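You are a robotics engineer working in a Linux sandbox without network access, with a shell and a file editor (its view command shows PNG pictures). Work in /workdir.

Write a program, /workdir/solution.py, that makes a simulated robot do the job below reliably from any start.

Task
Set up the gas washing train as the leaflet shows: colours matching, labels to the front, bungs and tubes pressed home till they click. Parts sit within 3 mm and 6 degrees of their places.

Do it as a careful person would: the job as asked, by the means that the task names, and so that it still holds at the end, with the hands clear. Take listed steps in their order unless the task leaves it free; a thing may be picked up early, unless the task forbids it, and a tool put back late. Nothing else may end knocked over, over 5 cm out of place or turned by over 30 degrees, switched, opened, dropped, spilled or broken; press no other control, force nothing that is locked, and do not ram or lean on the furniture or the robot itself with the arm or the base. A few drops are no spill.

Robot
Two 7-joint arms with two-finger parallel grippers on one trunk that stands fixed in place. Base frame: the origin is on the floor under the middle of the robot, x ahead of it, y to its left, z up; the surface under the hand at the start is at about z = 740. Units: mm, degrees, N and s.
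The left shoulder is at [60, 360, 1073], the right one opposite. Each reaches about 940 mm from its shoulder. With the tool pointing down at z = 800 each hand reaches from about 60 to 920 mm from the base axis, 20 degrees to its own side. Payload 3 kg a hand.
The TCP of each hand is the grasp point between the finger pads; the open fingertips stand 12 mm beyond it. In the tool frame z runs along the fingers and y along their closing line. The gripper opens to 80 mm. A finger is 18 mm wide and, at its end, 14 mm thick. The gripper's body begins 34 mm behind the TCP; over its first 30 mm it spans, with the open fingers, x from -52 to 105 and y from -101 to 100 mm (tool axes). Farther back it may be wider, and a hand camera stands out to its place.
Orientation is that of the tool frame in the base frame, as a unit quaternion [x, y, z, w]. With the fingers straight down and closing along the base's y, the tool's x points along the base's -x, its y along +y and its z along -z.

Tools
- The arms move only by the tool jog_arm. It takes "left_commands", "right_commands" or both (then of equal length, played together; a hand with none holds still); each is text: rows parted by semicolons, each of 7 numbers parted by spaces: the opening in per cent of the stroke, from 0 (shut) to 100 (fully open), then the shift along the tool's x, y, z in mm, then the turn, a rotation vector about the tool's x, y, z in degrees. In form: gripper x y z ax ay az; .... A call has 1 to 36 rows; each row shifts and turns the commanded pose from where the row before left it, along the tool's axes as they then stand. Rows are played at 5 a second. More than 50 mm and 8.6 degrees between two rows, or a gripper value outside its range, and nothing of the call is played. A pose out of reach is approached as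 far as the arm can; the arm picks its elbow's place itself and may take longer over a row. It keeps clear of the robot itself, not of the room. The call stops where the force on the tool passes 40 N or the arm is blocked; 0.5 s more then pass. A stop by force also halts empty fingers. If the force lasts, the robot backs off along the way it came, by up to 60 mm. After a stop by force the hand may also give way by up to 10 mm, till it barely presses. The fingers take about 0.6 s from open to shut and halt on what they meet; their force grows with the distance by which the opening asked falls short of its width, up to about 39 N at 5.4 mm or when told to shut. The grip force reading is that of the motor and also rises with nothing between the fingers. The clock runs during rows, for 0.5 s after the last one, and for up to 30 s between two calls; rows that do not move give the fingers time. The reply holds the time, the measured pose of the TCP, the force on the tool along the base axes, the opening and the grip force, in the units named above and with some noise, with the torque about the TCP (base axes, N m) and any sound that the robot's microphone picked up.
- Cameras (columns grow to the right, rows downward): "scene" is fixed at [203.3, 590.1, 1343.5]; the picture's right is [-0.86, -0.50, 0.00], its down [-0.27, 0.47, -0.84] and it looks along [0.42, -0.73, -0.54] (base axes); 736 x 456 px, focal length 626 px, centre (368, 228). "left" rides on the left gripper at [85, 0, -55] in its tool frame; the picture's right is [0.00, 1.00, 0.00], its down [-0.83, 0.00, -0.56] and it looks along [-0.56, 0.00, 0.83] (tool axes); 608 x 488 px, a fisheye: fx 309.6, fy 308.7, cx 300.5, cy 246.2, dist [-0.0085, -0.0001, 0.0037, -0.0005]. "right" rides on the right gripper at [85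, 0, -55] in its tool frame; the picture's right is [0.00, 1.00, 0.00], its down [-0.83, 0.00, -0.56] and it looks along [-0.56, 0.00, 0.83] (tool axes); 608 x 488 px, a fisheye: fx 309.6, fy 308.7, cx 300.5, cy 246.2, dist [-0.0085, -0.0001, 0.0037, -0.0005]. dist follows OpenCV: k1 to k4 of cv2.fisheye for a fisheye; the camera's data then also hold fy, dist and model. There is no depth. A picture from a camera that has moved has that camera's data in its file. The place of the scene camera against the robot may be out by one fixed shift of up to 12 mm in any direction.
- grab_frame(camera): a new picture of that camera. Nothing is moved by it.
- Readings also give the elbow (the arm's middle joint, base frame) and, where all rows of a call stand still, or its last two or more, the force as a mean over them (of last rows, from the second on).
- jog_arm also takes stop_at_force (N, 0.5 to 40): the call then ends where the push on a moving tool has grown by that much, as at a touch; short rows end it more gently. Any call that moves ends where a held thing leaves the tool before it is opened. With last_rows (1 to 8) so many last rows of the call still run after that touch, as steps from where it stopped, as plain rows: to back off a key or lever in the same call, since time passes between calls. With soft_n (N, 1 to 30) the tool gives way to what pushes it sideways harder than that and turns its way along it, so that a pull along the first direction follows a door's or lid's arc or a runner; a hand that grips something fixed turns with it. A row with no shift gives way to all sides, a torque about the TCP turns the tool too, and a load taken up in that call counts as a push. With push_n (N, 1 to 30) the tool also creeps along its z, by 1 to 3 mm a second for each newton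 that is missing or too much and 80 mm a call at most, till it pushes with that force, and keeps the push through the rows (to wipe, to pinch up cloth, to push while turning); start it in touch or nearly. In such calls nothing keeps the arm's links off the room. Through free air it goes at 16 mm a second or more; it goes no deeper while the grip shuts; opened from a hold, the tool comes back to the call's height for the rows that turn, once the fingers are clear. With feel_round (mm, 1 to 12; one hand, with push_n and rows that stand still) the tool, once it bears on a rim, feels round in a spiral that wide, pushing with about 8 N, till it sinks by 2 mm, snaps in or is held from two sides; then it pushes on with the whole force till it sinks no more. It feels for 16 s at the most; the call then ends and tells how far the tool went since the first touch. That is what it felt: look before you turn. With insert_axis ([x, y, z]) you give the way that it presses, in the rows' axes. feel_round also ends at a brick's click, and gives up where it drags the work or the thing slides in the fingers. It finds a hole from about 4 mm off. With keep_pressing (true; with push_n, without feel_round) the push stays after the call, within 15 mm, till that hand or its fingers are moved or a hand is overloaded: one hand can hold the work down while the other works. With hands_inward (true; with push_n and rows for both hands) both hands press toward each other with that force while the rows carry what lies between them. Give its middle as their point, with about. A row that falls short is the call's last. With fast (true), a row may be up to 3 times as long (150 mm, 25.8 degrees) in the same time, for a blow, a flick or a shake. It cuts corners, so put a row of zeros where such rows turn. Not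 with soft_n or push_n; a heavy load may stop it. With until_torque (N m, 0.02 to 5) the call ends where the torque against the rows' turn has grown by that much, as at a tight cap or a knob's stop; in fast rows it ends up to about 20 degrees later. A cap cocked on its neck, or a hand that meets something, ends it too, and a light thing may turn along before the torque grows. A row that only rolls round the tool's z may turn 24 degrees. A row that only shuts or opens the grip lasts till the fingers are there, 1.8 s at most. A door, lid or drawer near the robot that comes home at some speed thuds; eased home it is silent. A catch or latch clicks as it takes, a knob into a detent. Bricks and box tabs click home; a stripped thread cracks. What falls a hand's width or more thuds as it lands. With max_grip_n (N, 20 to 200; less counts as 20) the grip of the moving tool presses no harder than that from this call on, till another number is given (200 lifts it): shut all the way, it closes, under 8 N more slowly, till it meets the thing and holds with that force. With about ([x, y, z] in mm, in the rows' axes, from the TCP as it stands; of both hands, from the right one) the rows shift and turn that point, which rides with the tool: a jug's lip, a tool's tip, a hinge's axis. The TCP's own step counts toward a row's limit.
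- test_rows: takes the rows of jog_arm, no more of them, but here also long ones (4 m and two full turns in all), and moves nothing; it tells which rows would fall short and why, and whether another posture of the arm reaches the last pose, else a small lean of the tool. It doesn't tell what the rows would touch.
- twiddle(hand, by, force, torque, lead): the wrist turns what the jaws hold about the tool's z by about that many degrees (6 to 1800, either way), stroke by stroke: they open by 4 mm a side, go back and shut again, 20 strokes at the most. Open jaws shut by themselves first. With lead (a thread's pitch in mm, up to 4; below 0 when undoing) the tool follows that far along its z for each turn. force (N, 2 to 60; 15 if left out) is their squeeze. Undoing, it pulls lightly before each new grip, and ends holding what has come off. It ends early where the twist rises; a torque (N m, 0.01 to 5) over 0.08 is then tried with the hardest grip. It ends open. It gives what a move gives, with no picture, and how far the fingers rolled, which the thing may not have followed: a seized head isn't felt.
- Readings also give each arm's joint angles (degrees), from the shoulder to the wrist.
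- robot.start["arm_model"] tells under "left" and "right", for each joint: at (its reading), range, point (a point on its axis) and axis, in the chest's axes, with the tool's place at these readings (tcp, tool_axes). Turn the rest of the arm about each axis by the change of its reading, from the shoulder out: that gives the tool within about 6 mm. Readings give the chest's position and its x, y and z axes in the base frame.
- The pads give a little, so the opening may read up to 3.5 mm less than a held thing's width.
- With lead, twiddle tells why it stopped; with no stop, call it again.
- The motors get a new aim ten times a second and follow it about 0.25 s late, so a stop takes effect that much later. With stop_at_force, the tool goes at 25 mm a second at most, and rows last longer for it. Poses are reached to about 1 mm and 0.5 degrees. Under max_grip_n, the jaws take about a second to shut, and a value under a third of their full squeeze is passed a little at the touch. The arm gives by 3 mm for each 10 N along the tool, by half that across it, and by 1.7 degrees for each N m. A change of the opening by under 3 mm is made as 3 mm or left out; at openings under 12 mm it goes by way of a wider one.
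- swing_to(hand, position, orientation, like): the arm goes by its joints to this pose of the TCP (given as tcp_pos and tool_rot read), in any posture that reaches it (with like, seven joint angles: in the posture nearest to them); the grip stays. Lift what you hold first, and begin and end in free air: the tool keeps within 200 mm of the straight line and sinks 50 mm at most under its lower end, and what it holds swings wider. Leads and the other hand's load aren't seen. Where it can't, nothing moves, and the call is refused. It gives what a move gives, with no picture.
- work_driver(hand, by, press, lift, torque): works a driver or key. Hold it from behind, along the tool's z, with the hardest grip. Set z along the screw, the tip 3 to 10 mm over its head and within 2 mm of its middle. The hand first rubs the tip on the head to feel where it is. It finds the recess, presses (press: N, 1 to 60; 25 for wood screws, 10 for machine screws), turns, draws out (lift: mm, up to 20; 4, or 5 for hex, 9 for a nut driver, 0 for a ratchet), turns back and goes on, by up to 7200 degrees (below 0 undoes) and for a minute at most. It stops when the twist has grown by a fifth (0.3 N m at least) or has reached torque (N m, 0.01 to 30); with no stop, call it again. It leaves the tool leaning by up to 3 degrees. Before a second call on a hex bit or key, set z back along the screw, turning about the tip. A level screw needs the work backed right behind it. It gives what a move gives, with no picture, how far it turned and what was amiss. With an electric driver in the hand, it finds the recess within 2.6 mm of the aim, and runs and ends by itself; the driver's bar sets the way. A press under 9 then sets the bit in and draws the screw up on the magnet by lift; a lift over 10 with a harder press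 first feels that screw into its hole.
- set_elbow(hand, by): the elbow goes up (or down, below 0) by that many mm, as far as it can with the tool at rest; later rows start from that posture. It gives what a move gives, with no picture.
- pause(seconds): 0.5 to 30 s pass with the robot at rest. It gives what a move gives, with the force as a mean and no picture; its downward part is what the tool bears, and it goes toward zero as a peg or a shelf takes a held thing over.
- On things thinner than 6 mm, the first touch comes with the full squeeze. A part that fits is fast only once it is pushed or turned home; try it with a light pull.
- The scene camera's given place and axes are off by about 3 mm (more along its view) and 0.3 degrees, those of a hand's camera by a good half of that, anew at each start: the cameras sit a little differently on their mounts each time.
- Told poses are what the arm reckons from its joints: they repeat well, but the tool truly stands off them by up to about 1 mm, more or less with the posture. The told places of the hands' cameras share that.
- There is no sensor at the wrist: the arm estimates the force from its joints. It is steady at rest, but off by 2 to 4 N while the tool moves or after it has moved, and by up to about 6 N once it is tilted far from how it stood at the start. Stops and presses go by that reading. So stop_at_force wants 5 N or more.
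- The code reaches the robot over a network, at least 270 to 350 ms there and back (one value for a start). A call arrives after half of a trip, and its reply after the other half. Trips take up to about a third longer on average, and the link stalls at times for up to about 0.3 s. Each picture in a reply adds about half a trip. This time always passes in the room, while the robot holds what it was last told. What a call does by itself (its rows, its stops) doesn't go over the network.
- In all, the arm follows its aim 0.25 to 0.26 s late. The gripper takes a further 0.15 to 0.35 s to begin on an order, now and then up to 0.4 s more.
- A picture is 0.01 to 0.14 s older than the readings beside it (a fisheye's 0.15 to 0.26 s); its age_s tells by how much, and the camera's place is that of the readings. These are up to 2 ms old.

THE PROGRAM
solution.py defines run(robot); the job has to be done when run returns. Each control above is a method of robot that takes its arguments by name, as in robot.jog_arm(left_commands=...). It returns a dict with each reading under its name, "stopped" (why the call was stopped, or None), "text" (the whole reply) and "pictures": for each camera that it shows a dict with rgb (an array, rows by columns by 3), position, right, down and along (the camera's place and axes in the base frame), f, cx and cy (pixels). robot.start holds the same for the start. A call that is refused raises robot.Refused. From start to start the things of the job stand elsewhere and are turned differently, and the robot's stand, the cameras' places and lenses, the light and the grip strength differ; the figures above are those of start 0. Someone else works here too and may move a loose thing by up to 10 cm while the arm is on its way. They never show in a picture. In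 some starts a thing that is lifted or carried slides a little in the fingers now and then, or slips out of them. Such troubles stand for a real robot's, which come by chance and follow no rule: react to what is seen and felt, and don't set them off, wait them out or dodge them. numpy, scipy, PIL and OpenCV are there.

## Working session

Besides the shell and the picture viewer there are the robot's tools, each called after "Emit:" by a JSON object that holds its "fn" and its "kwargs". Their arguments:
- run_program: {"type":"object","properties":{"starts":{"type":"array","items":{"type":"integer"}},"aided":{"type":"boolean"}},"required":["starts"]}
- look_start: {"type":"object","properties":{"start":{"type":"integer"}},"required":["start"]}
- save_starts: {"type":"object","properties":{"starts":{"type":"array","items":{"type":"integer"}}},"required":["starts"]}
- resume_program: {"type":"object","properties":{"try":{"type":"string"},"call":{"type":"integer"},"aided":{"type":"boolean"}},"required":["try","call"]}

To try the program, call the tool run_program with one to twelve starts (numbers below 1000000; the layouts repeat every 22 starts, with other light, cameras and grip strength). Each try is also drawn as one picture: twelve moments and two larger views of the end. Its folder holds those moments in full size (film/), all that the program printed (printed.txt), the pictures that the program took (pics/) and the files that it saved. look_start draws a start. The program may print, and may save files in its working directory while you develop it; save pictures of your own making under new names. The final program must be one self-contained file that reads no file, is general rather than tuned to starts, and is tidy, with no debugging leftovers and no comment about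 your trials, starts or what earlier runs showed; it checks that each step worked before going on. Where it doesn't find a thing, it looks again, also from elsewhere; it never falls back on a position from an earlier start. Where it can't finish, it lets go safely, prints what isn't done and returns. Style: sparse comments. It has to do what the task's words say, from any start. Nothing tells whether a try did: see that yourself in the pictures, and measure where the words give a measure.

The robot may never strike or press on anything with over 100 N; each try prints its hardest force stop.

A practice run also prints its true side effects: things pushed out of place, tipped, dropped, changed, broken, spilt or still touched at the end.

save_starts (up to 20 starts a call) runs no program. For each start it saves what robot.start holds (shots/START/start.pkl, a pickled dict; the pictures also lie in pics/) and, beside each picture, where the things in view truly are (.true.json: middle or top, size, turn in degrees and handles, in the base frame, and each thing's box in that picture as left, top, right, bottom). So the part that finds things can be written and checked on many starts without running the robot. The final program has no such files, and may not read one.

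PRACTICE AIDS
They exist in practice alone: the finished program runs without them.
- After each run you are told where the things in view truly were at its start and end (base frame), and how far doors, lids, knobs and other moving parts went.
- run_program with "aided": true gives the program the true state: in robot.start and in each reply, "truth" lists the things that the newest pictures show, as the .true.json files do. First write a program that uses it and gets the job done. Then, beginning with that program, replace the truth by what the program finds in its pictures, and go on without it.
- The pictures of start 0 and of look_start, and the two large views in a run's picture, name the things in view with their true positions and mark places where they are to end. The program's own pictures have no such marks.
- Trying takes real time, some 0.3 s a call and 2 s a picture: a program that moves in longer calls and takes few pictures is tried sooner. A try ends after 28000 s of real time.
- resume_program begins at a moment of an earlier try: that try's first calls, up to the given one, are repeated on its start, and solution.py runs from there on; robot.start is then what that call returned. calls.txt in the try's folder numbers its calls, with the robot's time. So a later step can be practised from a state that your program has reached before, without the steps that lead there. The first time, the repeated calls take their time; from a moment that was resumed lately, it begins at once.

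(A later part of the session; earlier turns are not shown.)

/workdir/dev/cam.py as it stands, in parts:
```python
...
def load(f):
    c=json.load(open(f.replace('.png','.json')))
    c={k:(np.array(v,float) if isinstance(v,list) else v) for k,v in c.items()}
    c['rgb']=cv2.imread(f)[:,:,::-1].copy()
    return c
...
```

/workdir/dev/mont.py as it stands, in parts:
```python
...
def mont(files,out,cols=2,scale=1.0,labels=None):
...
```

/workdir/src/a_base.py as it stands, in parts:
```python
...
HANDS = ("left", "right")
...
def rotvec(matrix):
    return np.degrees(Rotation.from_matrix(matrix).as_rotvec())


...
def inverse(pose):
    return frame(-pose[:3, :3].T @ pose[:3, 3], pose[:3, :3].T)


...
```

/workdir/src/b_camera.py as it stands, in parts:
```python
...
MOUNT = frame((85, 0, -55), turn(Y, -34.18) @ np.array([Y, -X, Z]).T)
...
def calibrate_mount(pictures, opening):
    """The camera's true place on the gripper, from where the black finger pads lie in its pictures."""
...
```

```bash
cd /workdir && cat src/b_camera.py && cat src/c_arm.py
```

```text
# ---------------------------------------------------------------- pictures

DOWN = np.diag([-1.0, 1.0, -1.0])
MOUNT = frame((85, 0, -55), turn(Y, -34.18) @ np.array([Y, -X, Z]).T)
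TABLE_RGB = np.array([84.0, 104.0, 94.0])


def told_pose(picture):
    u, _, vt = np.linalg.svd(np.array([picture["right"], picture["down"], picture["along"]], float).T)
    return frame(picture["position"], u @ vt)


def sample(image, pixels):
    flat = np.asarray(pixels, np.float32).reshape(-1, 2)
    flat = np.pad(flat, ((0, -len(flat) % 256), (0, 0))).reshape(-1, 256, 2)
    values = cv2.remap(image, flat, None, cv2.INTER_LINEAR, borderMode=cv2.BORDER_REPLICATE)
    values = values.reshape((-1,) + image.shape[2:])[:int(np.prod(pixels.shape[:-1]))]
    return values.reshape(pixels.shape[:-1] + image.shape[2:])


class View:
    """A hand camera's picture with the camera's pose."""

    def __init__(self, picture, pose, opening=80.0, balance=np.ones(3), hand=None):
        self.rgb = (picture["rgb"] * balance).astype(np.float32)
        self.pose, self.eye, self.opening, self.hand = pose, pose[:3, 3], opening, hand
        self.focal = np.array([picture["f"], picture["fy"]])
        self.centre = np.array([picture["cx"], picture["cy"]]) - 0.5
        self.dist = np.asarray(picture["dist"], float)
        self.free = self.free_mask()
        self.channels = {}

    def stretch(self, angle):
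        k, a = self.dist, angle * angle
        return 1 + a * (k[0] + a * (k[1] + a * (k[2] + a * k[3])))

    def pixels(self, d):
        r = np.hypot(d[..., 0], d[..., 1]) + 1e-9
        angle = np.minimum(np.arctan2(r, d[..., 2]), 1.6)
        return self.centre + self.focal * d[..., :2] * (angle * self.stretch(angle) / r)[..., None]

    def project(self, points):
        return self.pixels((np.asarray(points, float) - self.eye) @ self.pose[:3, :3])

    def rays(self, pixels):
        xy = (np.asarray(pixels, float) - self.centre) / self.focal
        r = np.linalg.norm(xy, axis=-1, keepdims=True) + 1e-9
        angle = r / self.stretch(r / self.stretch(r))
        return np.concatenate([xy / r * np.sin(angle), np.cos(angle)], -1) @ self.pose[:3, :3].T

    def on_level(self, pixels, z):
        d = self.rays(pixels)
        return self.eye + d * ((z - self.eye[2]) / np.minimum(d[..., 2], -1e-3))[..., None]

    def free_mask(self):
        """The pixels that show the room and not the gripper or the lens's dark corners."""
        h, w = self.rgb.shape[:2]
        mask = np.zeros((h, w), np.uint8)
        cv2.circle(mask, tuple(int(c) for c in self.centre), 318, 1, -1)
        to_camera = inverse(MOUNT)
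        edge = [(19, y, -31) for y in np.linspace(-130, 130, 15)]
        body = np.vstack([self.pixels(apply(to_camera, edge)), [(w, h), (0, h)]])
        cv2.fillPoly(mask, [body.astype(np.int32)], 0)
        for side in (-1, 1):
            for rings in (((-4.5, 15.5, 12.5), (-4.5, 16, -7)), ((7, 16, -5), (14, 29, -24), (5, 29, -36))):
                corners = [(x, side * (self.opening / 2 + y), z)
                           for *ys, z in rings for y in ys for x in (-11.5, 11.5)]
                hull = cv2.convexHull(self.pixels(apply(to_camera, corners)).astype(np.int32))
                cv2.fillConvexPoly(mask, hull, 0)
        mask[[0, 1, -2, -1]] = 0
        mask[:, [0, 1, -2, -1]] = 0
        return mask.astype(np.float32)

    def shows(self, pixels):
        return sample(self.free, pixels) > 0.99

    def __getitem__(self, name):
        """A channel of the picture: brightness, or how much each pixel has of a colour (0 to 1)."""
        if name not in self.channels:
            self.channels[name] = channel(self.rgb, name).astype(np.float32)
        return self.channels[name]

    def warp(self, name, points):
        """A channel's values at points of the room, and which of these points are in view."""
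        pixels = self.project(points)
        return sample(self.rgb if name == "rgb" else self[name], pixels), self.shows(pixels)


def ramp(value, low, high):
    return np.clip((value - low) / (high - low), 0, 1)


def channel(rgb, name):
    if name == "light":
        return np.log(rgb.mean(2) + 12)
    if name in ("redness", "blueness", "yellowness", "warmth"):
        weights = {"redness": (1, -1, 0), "blueness": (-1, 0, 1), "yellowness": (0.5, 0.5, -1), "warmth": (1, 0, -1)}
        return rgb @ np.float32(weights[name]) / 100
    r, g, b = np.moveaxis(cv2.GaussianBlur(rgb, (0, 0), 0.7) + 6, 2, 0)
    warm, hue = (r - b) / r, (g - b) / np.maximum(r - b, 1)
    if name == "red":
        return ramp((r - g) / r, 0.3, 0.5) * ramp(hue, 0.3, 0.18)
    if name == "blue":
        return ramp((b - r) / b, 0.3, 0.5) * ramp((b - g) / b, 0.08, 0.2)
    if name == "yellow":
        return ramp(warm, 0.45, 0.62) * ramp(hue, 0.6, 0.68) * ramp(hue, 1.1, 0.95)
    if name == "wood":
        return ramp(warm, 0.2, 0.34) * ramp(hue, 0.25, 0.35) * ramp(hue, 0.7, 0.62)
    if name == "table":
        return ramp((g - r) / g, 0.02, 0.08) * ramp(np.abs(g - b) / g, 0.3, 0.2) * ramp((g - r) / g, 0.5, 0.4)
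    raise KeyError(name)


def floor_grid(xs, ys, z):
    return np.stack(np.broadcast_arrays(np.asarray(xs)[:, None], np.asarray(ys)[None, :], z), -1)


# ---------------------------------------------------------------- fitting outlines to edges

def segment(a, b, outward, count, trim=0.12):
    """Points along an edge, its direction, and the direction toward the brighter side."""
    a, b = np.asarray(a, float), np.asarray(b, float)
    points = a + np.linspace(trim, 1 - trim, count)[:, None] * (b - a)
    return np.stack([points, np.tile(unit(b - a), (count, 1)), np.tile(outward, (count, 1))])


def circle(centre, radius, sign, count, start=0.0, end=360.0):
    a = np.radians(np.linspace(start, end, count, endpoint=False) + (end - start) / count / 2)
    radial = np.stack([np.cos(a), np.sin(a), 0 * a], 1)
    return np.stack([np.asarray(centre) + radius * radial, np.cross(Z, radial), sign * radial])


def placed(outline, pose):
    return np.stack([apply(pose, outline[0]), outline[1] @ pose[:3, :3].T, outline[2] @ pose[:3, :3].T])


def find_edges(view, name, outline, reach, floor, masked=True):
    """For each outline point, the strongest rise of a channel across it, within reach pixels."""
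    points, tangent, outward = outline
    at = view.project(points)
    along = unit(view.project(points + 0.2 * tangent) - at)
    normal = np.stack([-along[:, 1], along[:, 0]], 1)
    normal *= np.sign(((view.project(points + 0.2 * outward) - at) * normal).sum(1))[:, None]
    steps = np.arange(-reach - 1, reach + 1.01, 0.5)
    line = at[:, None] + steps[None, :, None] * normal[:, None]
    profile = sum(sample(view[name], line + w * along[:, None]) for w in (-1, 0, 1)) / 3
    slope = 2 * ndimage.gaussian_filter1d(profile, 1.6, axis=1, order=1)
    best = (slope * np.exp(-0.35 * (steps / reach) ** 2))[:, 2:-2].argmax(1) + 2
    low, peak, high = (slope[np.arange(len(at)), best + k] for k in (-1, 0, 1))
    offset = steps[best] + 0.5 * np.clip(0.5 * (low - high) / np.minimum(low - 2 * peak + high, -1e-9), -1, 1)
    seen = view.shows(at) if masked else np.ones(len(at), bool)
    good = seen & (peak > floor) & (peak >= 0.97 * np.maximum(low, high))
    return at + offset[:, None] * normal, normal, good, seen


def fit_outline(views, outlines, start, spread, reaches=(8, 4, 2)):
    """Adjusts the numbers x till outlines(x, view), a list of (channel, floor, outline), lie on edges.

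    Returns x and the share of the points in view that ended on an edge."""
    x, share = np.array(start, float), 0.0
    for reach in reaches:
        found = [[find_edges(v, name, outline, reach, floor, v.hand is not None)
                  for name, floor, outline in outlines(x, v)] for v in views]

        def misfit(x):
            parts = [((view.project(outline[0][good]) - at[good]) * normal[good]).sum(1)
                     for view, edges in zip(views, found)
                     for (_, _, outline), (at, normal, good, _) in zip(outlines(x, view), edges)]
            return np.concatenate(parts + [0.3 * (x - start) / spread])

        result = least_squares(misfit, x, loss="cauchy", f_scale=max(0.4, reach / 5), max_nfev=12)
        seen = sum(edge[3].sum() for edges in found for edge in edges)
        x, share = result.x, (np.abs(result.fun[:-len(x)]) < 0.9).sum() / max(seen, 12)
    return x, share


def calibrate_mount(pictures, opening):
    """The camera's true place on the gripper, from where the black finger pads lie in its pictures."""
    a, b, c, d, e, f = np.array([(8.8, 9.12, 9.72), (8.8, -0.8, 9.39), (8.8, 9.4, -5.43), (8.8, 8.1, -5.83),
                                 (-8.8, 8.42, -5.44), (-8.8, 0.1, -5.47)]) + opening / 2 * Y
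    pad = np.concatenate([segment(a, b, Z, 8, 0.15), segment(a, c, Y, 12, 0.15),
                          segment(d, e, Y, 12, 0.15), segment(e, f, -X, 6, 0.15)], 1)
    pads = np.concatenate([pad, pad * (1, -1, 1)], 1)

    def mount(x):
        return nudged(MOUNT, (x[0], x[1], x[2], 0, 0, x[3]))

    x, share = fit_outline([View(p, MOUNT) for p in pictures],
                           lambda x, _: [("light", 0.04, placed(pads, MOUNT @ inverse(mount(x))))],
                           np.zeros(4), np.array([5, 5, 5, 0.3]), (14, 8, 4, 2))
    return mount(x) if share > 0.6 else MOUNT


# ---------------------------------------------------------------- arms

def tool_rotation(yaw, tilt=(0.0, 0.0, 0.0)):
    """Fingers down, turned by yaw about the vertical, then tilted by a level rotation vector."""
    return Rotation.from_rotvec(np.radians(tilt)).as_matrix() @ turn(Z, yaw) @ DOWN


def yaw_and_tilt(rotation):
    axis = np.cross(-Z, rotation[:, 2])
    tilt = unit(axis) * np.degrees(np.arctan2(np.linalg.norm(axis), -rotation[2, 2]))
    return bearing(Rotation.from_rotvec(-np.radians(tilt)).as_matrix() @ -rotation[:, 0]), tilt


def between(a, b, step, laps=0):
    """Poses from a (left out) to b, no farther apart than step, with laps extra whole turns of the wrist."""
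    (yaw0, tilt0), (yaw1, tilt1) = yaw_and_tilt(a[:3, :3]), yaw_and_tilt(b[:3, :3])
    spin, shift = wrap(yaw1 - yaw0) + 360 * laps, b[:3, 3] - a[:3, 3]
    count = int(np.ceil(max(np.linalg.norm(shift) / step, (abs(spin) + np.linalg.norm(tilt1 - tilt0)) / 8.0, 1)))
    return [frame(a[:3, 3] + s * shift, tool_rotation(yaw0 + s * spin, tilt0 + s * (tilt1 - tilt0)))
            for s in np.arange(1, count + 1) / count]


class Kinematics:
    def __init__(self, model, chest):
        self.zero = np.array(model["at"])
        self.low, self.high = np.array(model["range"]).T
        self.points = apply(chest, model["point"])
        self.axes = unit(np.array(model["axis"]) @ chest[:3, :3].T)
        self.tool = chest @ frame(model["tcp"], Rotation.from_matrix(np.array(model["tool_axes"]).T).as_matrix())
        self.shoulder = self.points[0]

    def forward(self, q):
        """Tool poses, joint points and joint axes for rows of joint angles."""
        change = np.radians(q - self.zero)
        rotation, origin = np.tile(np.eye(3), (len(q), 1, 1)), np.zeros((len(q), 3))
        points, axes = np.empty((2, len(q), 7, 3))
        for j, (point, axis) in enumerate(zip(self.points, self.axes)):
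            points[:, j], axes[:, j] = origin + rotation @ point, rotation @ axis
            k, a = np.cross(np.eye(3), axis), change[:, j, None, None]
            rotation = rotation @ (np.eye(3) + np.sin(a) * k + (1 - np.cos(a)) * (k @ k))
            origin = points[:, j] - rotation @ point
        poses = np.tile(np.eye(4), (len(q), 1, 1))
        poses[:, :3, :3], poses[:, :3, 3] = rotation @ self.tool[:3, :3], origin + rotation @ self.tool[:3, 3]
        return poses, points, axes

    def seeds(self, poses):
        wrist = poses[:, :3, 3] - 200 * poses[:, :3, 2] - self.shoulder
        q = np.tile([0.0, 25, 0, 105, 0, 50, 0], (len(poses), 1))
        q[:, 0] = np.degrees(np.arctan2(wrist[:, 1], wrist[:, 0])) * self.axes[0, 2]
        now = self.forward(q)[0]
        left = np.einsum("nji,njk->nik", now[:, :3, :3], poses[:, :3, :3])
        spin = np.degrees(np.arctan2(left[:, 1, 0] - left[:, 0, 1], left[:, 0, 0] + left[:, 1, 1]))
        middle = (self.low[6] + self.high[6]) / 2
        q[:, 6] = middle + wrap(spin * np.sign(self.axes[6] @ self.tool[:3, 2]) - middle)
        return q

    def solve(self, poses, q=None, rounds=22):
        """Joint angles with the elbow up for each pose, and how awkward they are (inf: out of reach)."""
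        poses = np.asarray(poses)
        q = self.seeds(poses) if q is None else np.array(q, float)
        low, high = self.low + 5, self.high - 5
        low[3] = 30
        for k in range(rounds + 1):
            now, points, axes = self.forward(q)
            spin = Rotation.from_matrix(poses[:, :3, :3] @ now[:, :3, :3].transpose(0, 2, 1)).as_rotvec()
            error = np.hstack([(poses[:, :3, 3] - now[:, :3, 3]) / 300, spin])
            if k == rounds:
                break
            jac = np.concatenate([np.cross(axes, now[:, None, :3, 3] - points) / 300, axes], 2).transpose(0, 2, 1)
            wish = np.zeros_like(q)
            wish[:, 2] = -0.3 * np.radians(q[:, 2]) * (k < rounds - 4)
            need = error - np.einsum("nij,nj->ni", jac, wish)
            gram = jac @ jac.transpose(0, 2, 1) + 1e-3 * np.eye(6)
            move = wish + np.einsum("nij,ni->nj", jac, np.linalg.solve(gram, need[..., None])[..., 0])
            move /= np.maximum(np.abs(move).max(1, keepdims=True) / 0.35, 1)
            q = np.clip(q + np.degrees(move), low, high)
        margin = np.minimum(q - low, high - q)
        cost = (ramp(margin, np.array([15, 15, 15, 22, 15, 25, 12]), 0) ** 2).sum(1) + (q[:, 4] / 90) ** 2
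        return q, np.where(np.linalg.norm(error, axis=1) < 0.004, cost, np.inf)

    def follows(self, q, path):
        """Whether the arm can go along the path from these joint angles."""
        q = np.array([q], float)
        for pose in path[1::2] + path[-1:]:
            q, cost = self.solve([pose], q, 7)
        return bool(np.isfinite(cost[0]))


class Arm:
    def __init__(self, robot, name, readings):
        self.robot, self.name, self.readings = robot, name, readings
        self.side = 1 if name == "left" else -1
        start = robot.start
        self.kinematics = Kinematics(start["arm_model"][name],
                                     frame(start["chest position"], np.array(start["chest axes"]).T))
        self.aim = self.pose
        self.opening = 80.0 if self.width > 78 else self.width
        self.told_mount = inverse(self.pose) @ told_pose(start["pictures"][name])
        self.mount, self.balance = MOUNT, np.ones(3)
        self.heard = ""

    @property
    def pose(self):
        rotation = Rotation.from_quat(self.readings[self.name + "_tool_rot"]).as_matrix()
        return frame(self.readings[self.name + "_tcp_pos"], rotation)

    @property
    def width(self):
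        return self.readings[self.name + "_width"]

    @property
    def joints(self):
        return np.array(self.readings[self.name + "_joint angles"])

    @property
    def force(self):
        return np.array(self.readings[self.name + "_contact_force"])

    def note(self, reply):
        self.readings.update(reply)
        self.heard += " " + str(reply.get("heard") or "")
        return reply.get("stopped")

    def play(self, path, **options):
        """Moves through the poses, one a row. Returns why the move was stopped, or None."""
        for first in range(0, len(path), 36):
            rows, poses = [], [self.aim] + path[first:first + 36]
            for a, b in zip(poses, poses[1:]):
                step = inverse(a) @ b
                values = [self.opening / 0.8, *step[:3, 3], *rotvec(step[:3, :3])]
                rows.append(" ".join(f"{v:.3f}" for v in values))
            stopped = self.note(self.robot.jog_arm(**{self.name + "_commands": ";".join(rows)}, **options))
            self.track(poses, stopped or "push_n" in options)
            if stopped:
                return stopped
        return None

    def track(self, poses, cut_short):
        """Keeps the estimate of the commanded pose, from which the next rows start, in step with the arm."""
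        now, aim = self.pose, poses[-1]
        distance, angle = gap(now, aim)
        if cut_short or distance > 3 or angle > 1.5:
            nearest = min(poses, key=lambda pose: sum(gap(pose, now)))
            self.aim = frame(now[:3, 3], (nearest if gap(nearest, now)[1] < 1 else now)[:3, :3])
        elif gap(poses[0], aim)[0] > 1:
            error = inverse(aim) @ now
            self.aim = nudged(aim, np.r_[0.4 * error[:3, 3], 0.15 * rotvec(error[:3, :3])])
        else:
            self.aim = aim

    def move(self, pose, step=35.0, **options):
        return self.play(between(self.aim, pose, step), **options)

    def rest(self, rows=3, **options):
        return self.play([self.aim] * rows, **options)

    def grip(self, opening, **options):
        was_holding = self.opening == 0
        self.opening = float(np.clip(opening, 0, 80))
        self.rest(3, **options)
        if was_holding and gap(self.aim, self.pose)[0] > 1:
            self.aim = frame(self.pose[:3, 3], self.aim[:3, :3])

    def picture(self):
        return self.robot.grab_frame(camera=self.name)["pictures"][self.name]

    def view(self, picture=None):
        picture = picture or self.picture()
        pose = told_pose(picture) @ inverse(self.told_mount) @ self.mount
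        return View(picture, pose, self.width, self.balance, self.name)
```

```bash
cd /workdir && cat dev/cam.py dev/mont.py dev/e6.py dev/ov.py && cat build
```

```text
import numpy as np, cv2, json
def load(f):
    c=json.load(open(f.replace('.png','.json')))
    c={k:(np.array(v,float) if isinstance(v,list) else v) for k,v in c.items()}
    c['rgb']=cv2.imread(f)[:,:,::-1].copy()
    return c
def project(c,P):
    d=np.asarray(P,float)-c['position']
    x,y,z=d@c['right'],d@c['down'],d@c['along']
    if c.get('model')=='fisheye':
        r=np.hypot(x,y)+1e-9; t=np.arctan2(r,z); k=c['dist']
        td=t*(1+k[0]*t**2+k[1]*t**4+k[2]*t**6+k[3]*t**8)
        return np.stack([c['cx']+c['f']*td*x/r,c['cy']+c['fy']*td*y/r],-1)
    return np.stack([c['cx']+c['f']*x/z,c['cy']+c.get('fy',c['f'])*y/z],-1)
def plane(c,o,u,v,w,h,s):
    a=(np.arange(int(w*s))+.5)/s-w/2; b=(np.arange(int(h*s))+.5)/s-h/2
    P=np.array(o,float)+a[None,:,None]*np.array(u,float)+b[:,None,None]*np.array(v,float)
    m=project(c,P).astype(np.float32)
    return cv2.remap(c['rgb'],m[...,0],m[...,1],cv2.INTER_CUBIC)
def save(f,rgb): cv2.imwrite(f,rgb[:,:,::-1])
import pickle
def pk(run,n): return pickle.load(open(f'runs/{run}/{n}.pkl','rb'))
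def grid(img,w,h,s,step=10,lab=20):
    img=img.copy(); ov=img.copy()
    for a in np.arange(-int(w/2/step)*step,w/2,step):
        x=int((a+w/2)*s); cv2.line(ov,(x,0),(x,img.shape[0]),(255,255,255) if a else (255,0,255),1)
        if a%lab==0: cv2.putText(img,'%d'%a,(x+2,12),0,0.42,(255,255,0),1); cv2.putText(ov,'%d'%a,(x+2,12),0,0.42,(255,255,0),1)
    for b in np.arange(-int(h/2/step)*step,h/2,step):
        y=int((b+h/2)*s); cv2.line(ov,(0,y),(img.shape[1],y),(255,255,255) if b else (255,0,255),1)
        if b%lab==0: cv2.putText(img,'%d'%b,(2,y-2),0,0.42,(255,255,0),1); cv2.putText(ov,'%d'%b,(2,y-2),0,0.42,(255,255,0),1)
    return cv2.addWeighted(img,0.75,ov,0.25,0)
def gp(c,o,u,v,w,h,s,step=10,lab=20,gain=1.0):
    im=plane(c,o,u,v,w,h,s)
    im=np.clip(im*gain,0,255).astype(np.uint8)
    return grid(im,w,h,s,step,lab)
def uv(yaw):
    a=np.radians(yaw); return np.array([np.cos(a),np.sin(a),0]),np.array([np.sin(a),-np.cos(a),0])
def rays(c,px):
    px=np.asarray(px,float)
    x=(px[...,0]-c['cx'])/c['f']; y=(px[...,1]-c['cy'])/c.get('fy',c['f'])
    if c.get('model')=='fisheye':
        td=np.hypot(x,y)+1e-12; t=td.copy(); k=c['dist']
        for _ in range(5): t=td/(1+k[0]*t**2+k[1]*t**4+k[2]*t**6+k[3]*t**8)
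        x,y,z=np.sin(t)*x/td,np.sin(t)*y/td,np.cos(t)
    else: z=np.ones_like(x)
    d=x[...,None]*c['right']+y[...,None]*c['down']+z[...,None]*c['along']
    return d/np.linalg.norm(d,axis=-1,keepdims=True)
import sys,cv2,numpy as np
def mont(files,out,cols=2,scale=1.0,labels=None):
    ims=[cv2.imread(f) if isinstance(f,str) else f for f in files]
    ims=[cv2.resize(i,None,fx=scale,fy=scale,interpolation=cv2.INTER_CUBIC if scale>1 else cv2.INTER_AREA) for i in ims]
    h=max(i.shape[0] for i in ims); w=max(i.shape[1] for i in ims)
    rows=(len(ims)+cols-1)//cols
    M=np.zeros((rows*h,cols*w,3),np.uint8)
    for k,i in enumerate(ims):
        r,c=divmod(k,cols); M[r*h:r*h+i.shape[0],c*w:c*w+i.shape[1]]=i
        if labels: cv2.putText(M,str(labels[k]),(c*w+4,r*h+18),0,0.6,(0,255,255),2)
    cv2.imwrite(out,M)
if __name__=='__main__':
    mont(sys.argv[4:],sys.argv[1],int(sys.argv[2]),float(sys.argv[3]),[f.split('/')[-1] for f in sys.argv[4:]])
import pickle, json
def run(robot):
    readings=dict(robot.start)
    arms={h:Arm(robot,h,readings) for h in HANDS}
    out=[]; truth={}
    def park(a): 
        a.move(frame((370,a.side*340,1050),tool_rotation(0)),45)
    for a in arms.values(): park(a)
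    for a in arms.values():
        s=a.side
        for x,y,z,yaw in ((480,330,990,0),(480,90,990,0),(660,70,990,0),(660,330,990,0),(790,290,990,-80),(780,110,990,-130),(600,330,990,-125)):
            p=frame((x,s*y,z),tool_rotation(s*yaw))
            st=a.move(p,45)
            r=robot.grab_frame(camera=a.name); pic=r['pictures'][a.name]
            for t in r.get('truth',[]): truth[t['name']]=t
            out.append((a.name,pic,a.pose,a.width))
        a.move(frame((500,s*330,1030),tool_rotation(0)),45)
        park(a)
    pickle.dump((robot.start,out,truth),open('survey.pkl','wb'))
import json,glob,pickle,numpy as np
for s in range(22):
    th={}
    for f in glob.glob(f'shots/{s}/pics/*.true.json'):
        for t in json.load(open(f))['things']:
            th[t['name']]=t
    d=pickle.load(open(f'shots/{s}/start.pkl','rb'))
    print('== start',s,'L',d['left_tcp_pos'],'R',d['right_tcp_pos'],'cam',d['pictures']['scene']['position'],d['pictures']['scene']['f'],d['pictures']['scene']['rgb'].shape, d['pictures']['left']['f'])
    for n,t in th.items():
        if any(k in n for k in ['bottle','bung','tube','funnel','rack','tray','stand','leaf','crate']):
            print('   ',n,t['centre'],t['size'],t['yaw'],t['tilt'],t['foot_top_z'],t.get('handles',''))
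    print('    other:',[n for n in th if not any(k in n for k in ['bottle','bung','tube','funnel','rack','tray','stand'])])
#!/bin/bash
cd /workdir
cat src/*.py > solution.py
for f in "$@"; do cat $f >> solution.py; done
python3 -m py_compile solution.py && wc -l solution.py
```

View /workdir/start0/pics/000_scene.png

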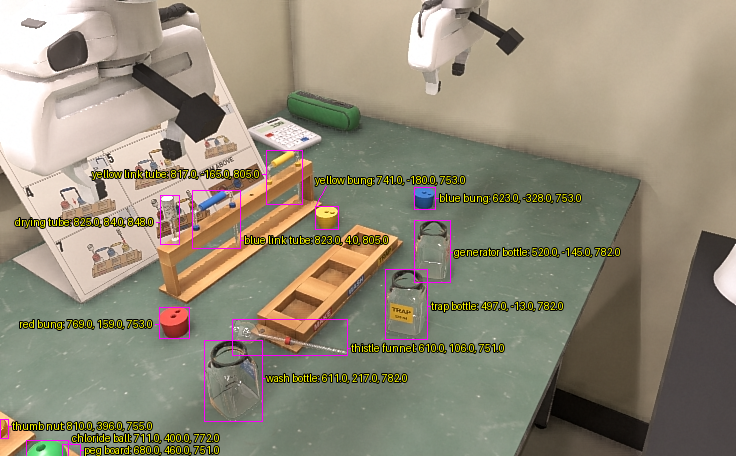

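```bash
cd /workdir && cat > dev/sv.py <<'EOF'
import pickle, glob, sys, json
sys.path.insert(0,'/workdir'); sys.path.insert(0,'/workdir/dev')
import numpy as np, cv2
from mont import mont
def survey(layout):
    f=glob.glob(f'/workdir/runs/01[01]_start{22+layout}/survey.pkl')[0]
    return pickle.load(open(f,'rb'))
EOF
python3 - <<'EOF'
import sys; sys.path.insert(0,'dev')
from sv import *
st,out,truth=survey(0)
for n,t in truth.items(): print(n,t)
mont([o[1]['rgb'][:,:,::-1].copy() for o in out],'view/sv0.png',cols=4,scale=0.65,labels=range(14))
print({k:v for k,v in out[0][1].items() if k!='rgb'})
EOF
```

```text
generator bottle {'name': 'generator bottle', 'centre': [520.0, -145.0, 782.0], 'size': [50.0, 50.0, 84.0], 'yaw': -72.0, 'tilt': 0, 'foot_top_z': [740.0, 824.0]}
wash bottle {'name': 'wash bottle', 'centre': [611.0, 217.0, 782.0], 'size': [50.0, 50.0, 84.0], 'yaw': -13.0, 'tilt': 0, 'foot_top_z': [740.0, 824.0]}
trap bottle {'name': 'trap bottle', 'centre': [497.0, -13.0, 782.0], 'size': [50.0, 50.0, 84.0], 'yaw': -168.0, 'tilt': 0, 'foot_top_z': [740.0, 824.0]}
red bung {'name': 'red bung', 'centre': [769.0, 159.0, 753.0], 'size': [38.0, 39.0, 26.0], 'yaw': -75.0, 'tilt': 0, 'foot_top_z': [740.0, 766.0]}
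blue bung {'name': 'blue bung', 'centre': [623.0, -328.0, 753.0], 'size': [38.0, 39.0, 26.0], 'yaw': -177.0, 'tilt': 0, 'foot_top_z': [740.0, 766.0]}
yellow bung {'name': 'yellow bung', 'centre': [741.0, -180.0, 753.0], 'size': [38.0, 39.0, 26.0], 'yaw': -166.0, 'tilt': 0, 'foot_top_z': [740.0, 766.0]}
blue link tube {'name': 'blue link tube', 'centre': [823.0, 4.0, 805.0], 'size': [89.0, 12.0, 114.0], 'yaw': -92.0, 'tilt': 0, 'foot_top_z': [748.0, 862.0]}
yellow link tube {'name': 'yellow link tube', 'centre': [817.0, -165.0, 805.0], 'size': [89.0, 12.0, 114.0], 'yaw': -92.0, 'tilt': 0, 'foot_top_z': [748.0, 862.0]}
thistle funnel {'name': 'thistle funnel', 'centre': [610.0, 106.0, 751.0], 'size': [31.0, 31.0, 155.0], 'yaw': -161.0, 'tilt': 86, 'foot_top_z': [731.0, 771.0]}
drying tube {'name': 'drying tube', 'centre': [825.0, 84.0, 848.0], 'size': [18.0, 18.0, 104.0], 'yaw': -92.0, 'tilt': 0, 'foot_top_z': [796.0, 900.0]}
sodium ball {'name': 'sodium ball', 'centre': [649.0, 520.0, 763.0], 'size': [24.0, 24.0, 22.0], 'yaw': -90.0, 'tilt': 0, 'foot_top_z': [752.0, 774.0]}
chloride ball {'name': 'chloride ball', 'centre': [711.0, 400.0, 772.0], 'size': [41.0, 41.0, 40.0], 'yaw': -90.0, 'tilt': 0, 'foot_top_z': [752.0, 792.0]}
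peg board {'name': 'peg board', 'centre': [680.0, 460.0, 751.0], 'size': [180.0, 120.0, 23.0], 'yaw': -90.0, 'tilt': 0, 'foot_top_z': [740.0, 763.0]}
tubing rack {'name': 'tubing rack', 'centre': [820.0, -61.0, 783.0], 'size': [340.0, 60.0, 86.0], 'yaw': -92.0, 'tilt': 0, 'foot_top_z': [740.0, 826.0]}
leaflet {'name': 'leaflet', 'centre': [1005.0, -29.0, 873.0], 'size': [420.0, 193.0, 265.0], 'yaw': -95.0, 'tilt': 0, 'foot_top_z': [740.0, 1005.0]}
thumb nut {'name': 'thumb nut', 'centre': [810.0, 396.0, 755.0], 'size': [21.0, 21.0, 14.0], 'yaw': 90.0, 'tilt': 0, 'foot_top_z': [748.0, 762.0]}
cover plate {'name': 'cover plate', 'centre': [810.0, 460.0, 760.0], 'size': [56.0, 56.0, 8.0], 'yaw': -90.0, 'tilt': 0, 'foot_top_z': [756.0, 764.0]}
parts board {'name': 'parts board', 'centre': [810.0, 460.0, 748.0], 'size': [170.0, 70.0, 16.0], 'yaw': -90.0, 'tilt': 0, 'foot_top_z': [740.0, 756.0]}
calculator {'name': 'calculator', 'centre': [1020.0, -430.0, 750.0], 'size': [100.0, 145.0, 20.0], 'yaw': -102.0, 'tilt': 0, 'foot_top_z': [740.0, 760.0]}
pencil case {'name': 'pencil case', 'centre': [1005.0, -559.0, 770.0], 'size': [206.0, 63.0, 60.0], 'yaw': -6.0, 'tilt': 0, 'foot_top_z': [740.0, 800.0]}
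{'position': array([ 395.3,  330.6, 1045.2]), 'right': array([-0.0019,  1.    , -0.0018]), 'down': array([0.8254, 0.0025, 0.5645]), 'along': array([ 5.645e-01, -5.000e-04, -8.254e-01]), 'f': 309.6, 'cx': 300.5, 'cy': 246.2, 'fy': 308.7, 'dist': array([-0.0085, -0.0001,  0.0037, -0.0005]), 'model': 'fisheye', 'age_s': 0.179}
```

View /workdir/view/sv0.png

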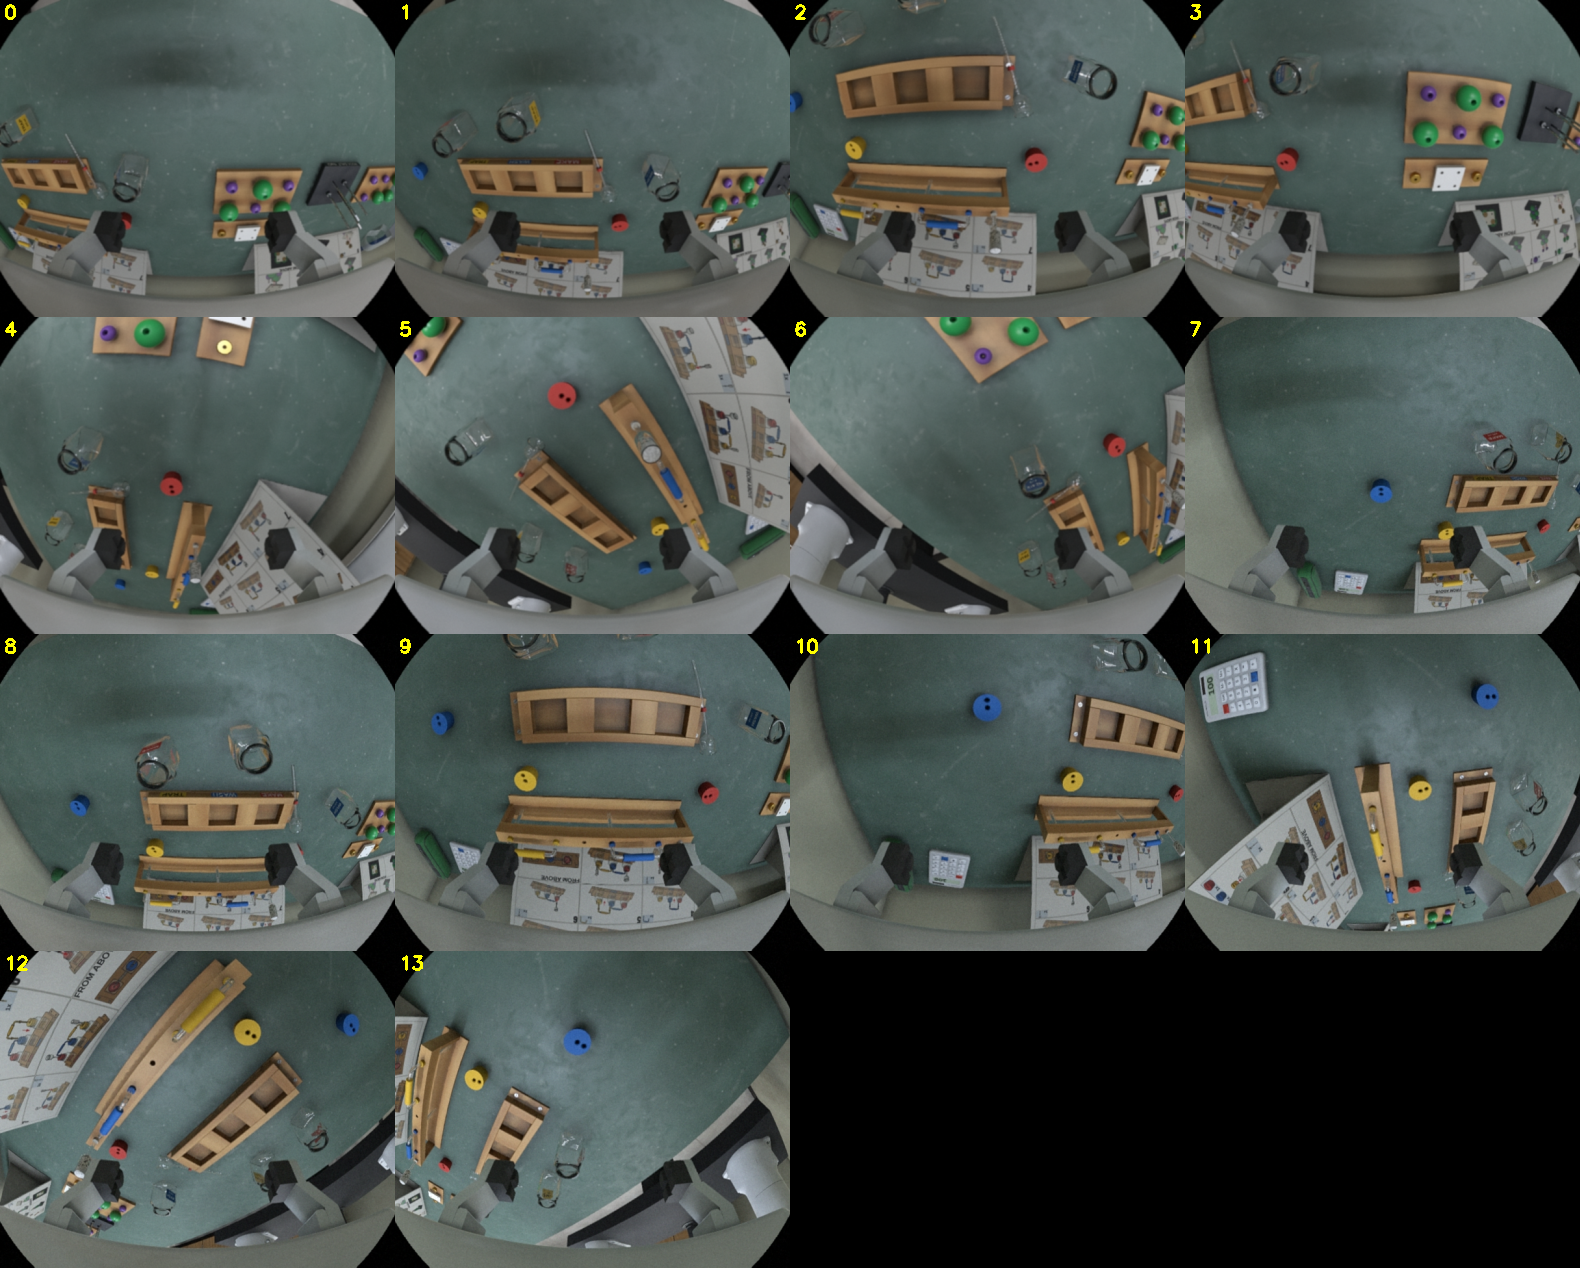

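```bash
cd /workdir && cat > dev/t2.py <<'EOF'
import sys; sys.path.insert(0,'dev')
from sv import *
import time
exec(open('src/a_base.py').read()); exec(open('src/b_camera.py').read())
ims=[]
for l in range(22):
    st,out,truth=survey(l)
    line=f'{l:2d}'
    for h in HANDS:
        pics=[o for o in out if o[0]==h]
        t=time.time()
        m=calibrate_mount([o[1] for o in pics[:3]],pics[0][3])
        m2=calibrate_mount([o[1] for o in pics[3:6]],pics[0][3])
        d=(inverse(MOUNT)@m); d2=(inverse(MOUNT)@m2)
        med=np.median(np.concatenate([o[1]['rgb'][40:200,150:450].reshape(-1,3) for o in pics[:2]]),0)
        line+=f' | {np.round(d[:3,3],2)} {rotvec(d[:3,:3])[2]:.2f} dd {np.abs(d-d2)[:3,3].max():.2f} rgb {med} t{time.time()-t:.1f}'
    print(line)
    ims+= [out[2][1]['rgb'][:,:,::-1].copy(), out[9][1]['rgb'][:,:,::-1].copy()]
mont(ims,'view/sv1.png',cols=8,scale=0.36,labels=[i//2 for i in range(44)])
EOF
python3 dev/t2.py
```

```text
 0 | [ 0.12 -0.32 -0.77] -0.06 dd 0.08 rgb [78. 93. 90.] t0.3 | [0.54 1.17 0.94] -0.16 dd 0.06 rgb [ 82. 100.  98.] t0.2
 1 | [-0.79 -1.47  2.69] -0.15 dd 0.03 rgb [ 96. 107.  99.] t0.2 | [0.14 1.25 5.24] 0.07 dd 0.07 rgb [ 91. 104.  95.] t0.2
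 2 | [-0.03 -0.64  0.21] -0.07 dd 0.05 rgb [101. 108. 102.] t0.2 | [ 0.86  1.83 -3.61] -0.00 dd 0.08 rgb [ 93. 112. 113.] t0.2
 3 | [ 1.24 -0.53 -0.59] 0.18 dd 0.06 rgb [102. 114. 106.] t0.2 | [-0.01 -1.31  0.12] -0.13 dd 0.06 rgb [121. 139. 128.] t0.2
 4 | [-0.75  0.99  4.01] -0.15 dd 0.02 rgb [109. 138. 146.] t0.2 | [-1.03  0.06  2.52] -0.32 dd 0.09 rgb [ 93. 115. 117.] t0.2
 5 | [-1.63 -1.76 -1.55] 0.03 dd 0.04 rgb [77. 94. 96.] t0.2 | [ 0.84 -1.18  2.57] 0.08 dd 0.06 rgb [ 91. 107. 103.] t0.2
 6 | [ 1.18  1.78 -0.39] -0.02 dd 0.04 rgb [111. 134. 128.] t0.2 | [-0.06  0.12 -3.11] -0.08 dd 0.11 rgb [100. 112. 101.] t0.2
 7 | [ 1.47 -0.72 -1.  ] -0.15 dd 0.03 rgb [ 94. 108. 101.] t0.2 | [-1.68  0.43  1.13] -0.13 dd 0.08 rgb [ 99. 115. 105.] t0.2
 8 | [ 0.51 -0.82 -4.94] -0.05 dd 0.08 rgb [107. 123. 122.] t0.2 | [0.79 0.98 4.51] -0.21 dd 0.05 rgb [ 94. 113. 114.] t0.2
 9 | [-1.08  1.28  3.22] -0.11 dd 0.02 rgb [ 99. 121. 118.] t0.2 | [-0.3   0.81 -0.26] -0.13 dd 0.13 rgb [ 94. 115. 111.] t0.2
10 | [-0.35 -0.07  3.91] 0.04 dd 0.03 rgb [113. 135. 127.] t0.2 | [ 0.57 -0.17 -5.47] -0.09 dd 0.09 rgb [115. 134. 127.] t0.2
11 | [-1.77 -1.22  2.21] -0.00 dd 0.03 rgb [ 91. 105. 100.] t0.2 | [-0.37  1.21  2.37] -0.13 dd 0.08 rgb [ 99. 109. 101.] t0.2
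12 | [-0.03  0.01  0.34] -0.10 dd 0.03 rgb [78. 94. 90.] t0.2 | [ 1.33  1.34 -1.85] 0.21 dd 0.09 rgb [81. 93. 86.] t0.2
13 | [ 0.26 -1.68 -0.62] 0.10 dd 0.02 rgb [83. 95. 91.] t0.2 | [-1.43  0.4  -0.82] -0.12 dd 0.08 rgb [79. 86. 78.] t0.2
14 | [0.92 1.11 1.14] -0.08 dd 0.04 rgb [ 98. 114. 109.] t0.2 | [ 0.58 -1.4   0.61] 0.02 dd 0.11 rgb [ 94. 104.  97.] t0.2
15 | [-2.04  0.91 -0.34] -0.08 dd 0.08 rgb [ 96. 116. 111.] t0.2 | [1.72 0.65 0.89] -0.10 dd 0.09 rgb [ 96. 117. 113.] t0.2
16 | [-0.75 -0.84  3.38] -0.03 dd 0.04 rgb [88. 90. 77.] t0.3 | [ 0.39  0.7  -3.61] -0.02 dd 0.10 rgb [ 89. 113. 106.] t0.2
17 | [-1.06 -0.58  3.41] -0.04 dd 0.04 rgb [76. 92. 87.] t0.2 | [ 0.76 -0.52  5.01] -0.00 dd 0.04 rgb [85. 98. 89.] t0.2
18 | [-1.61  1.25 -2.43] -0.31 dd 0.05 rgb [ 94. 111. 106.] t0.2 | [-0.38 -0.64  1.31] 0.02 dd 0.08 rgb [ 97. 108.  98.] t0.2
19 | [ 1.56 -1.13  0.02] -0.05 dd 0.01 rgb [ 97. 112. 110.] t0.2 | [-0.27 -0.52  0.43] -0.05 dd 0.09 rgb [ 95. 113. 110.] t0.2
20 | [-1.33  0.46 -1.34] 0.03 dd 0.04 rgb [100. 117. 108.] t0.2 | [-1.66  0.24  0.02] 0.15 dd 0.09 rgb [ 93. 111. 102.] t0.2
21 | [-1.01 -0.79  3.99] 0.00 dd 0.04 rgb [110. 126. 127.] t0.2 | [-0.82 -1.6  -3.76] -0.19 dd 0.07 rgb [ 93. 113. 114.] t0.2
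```

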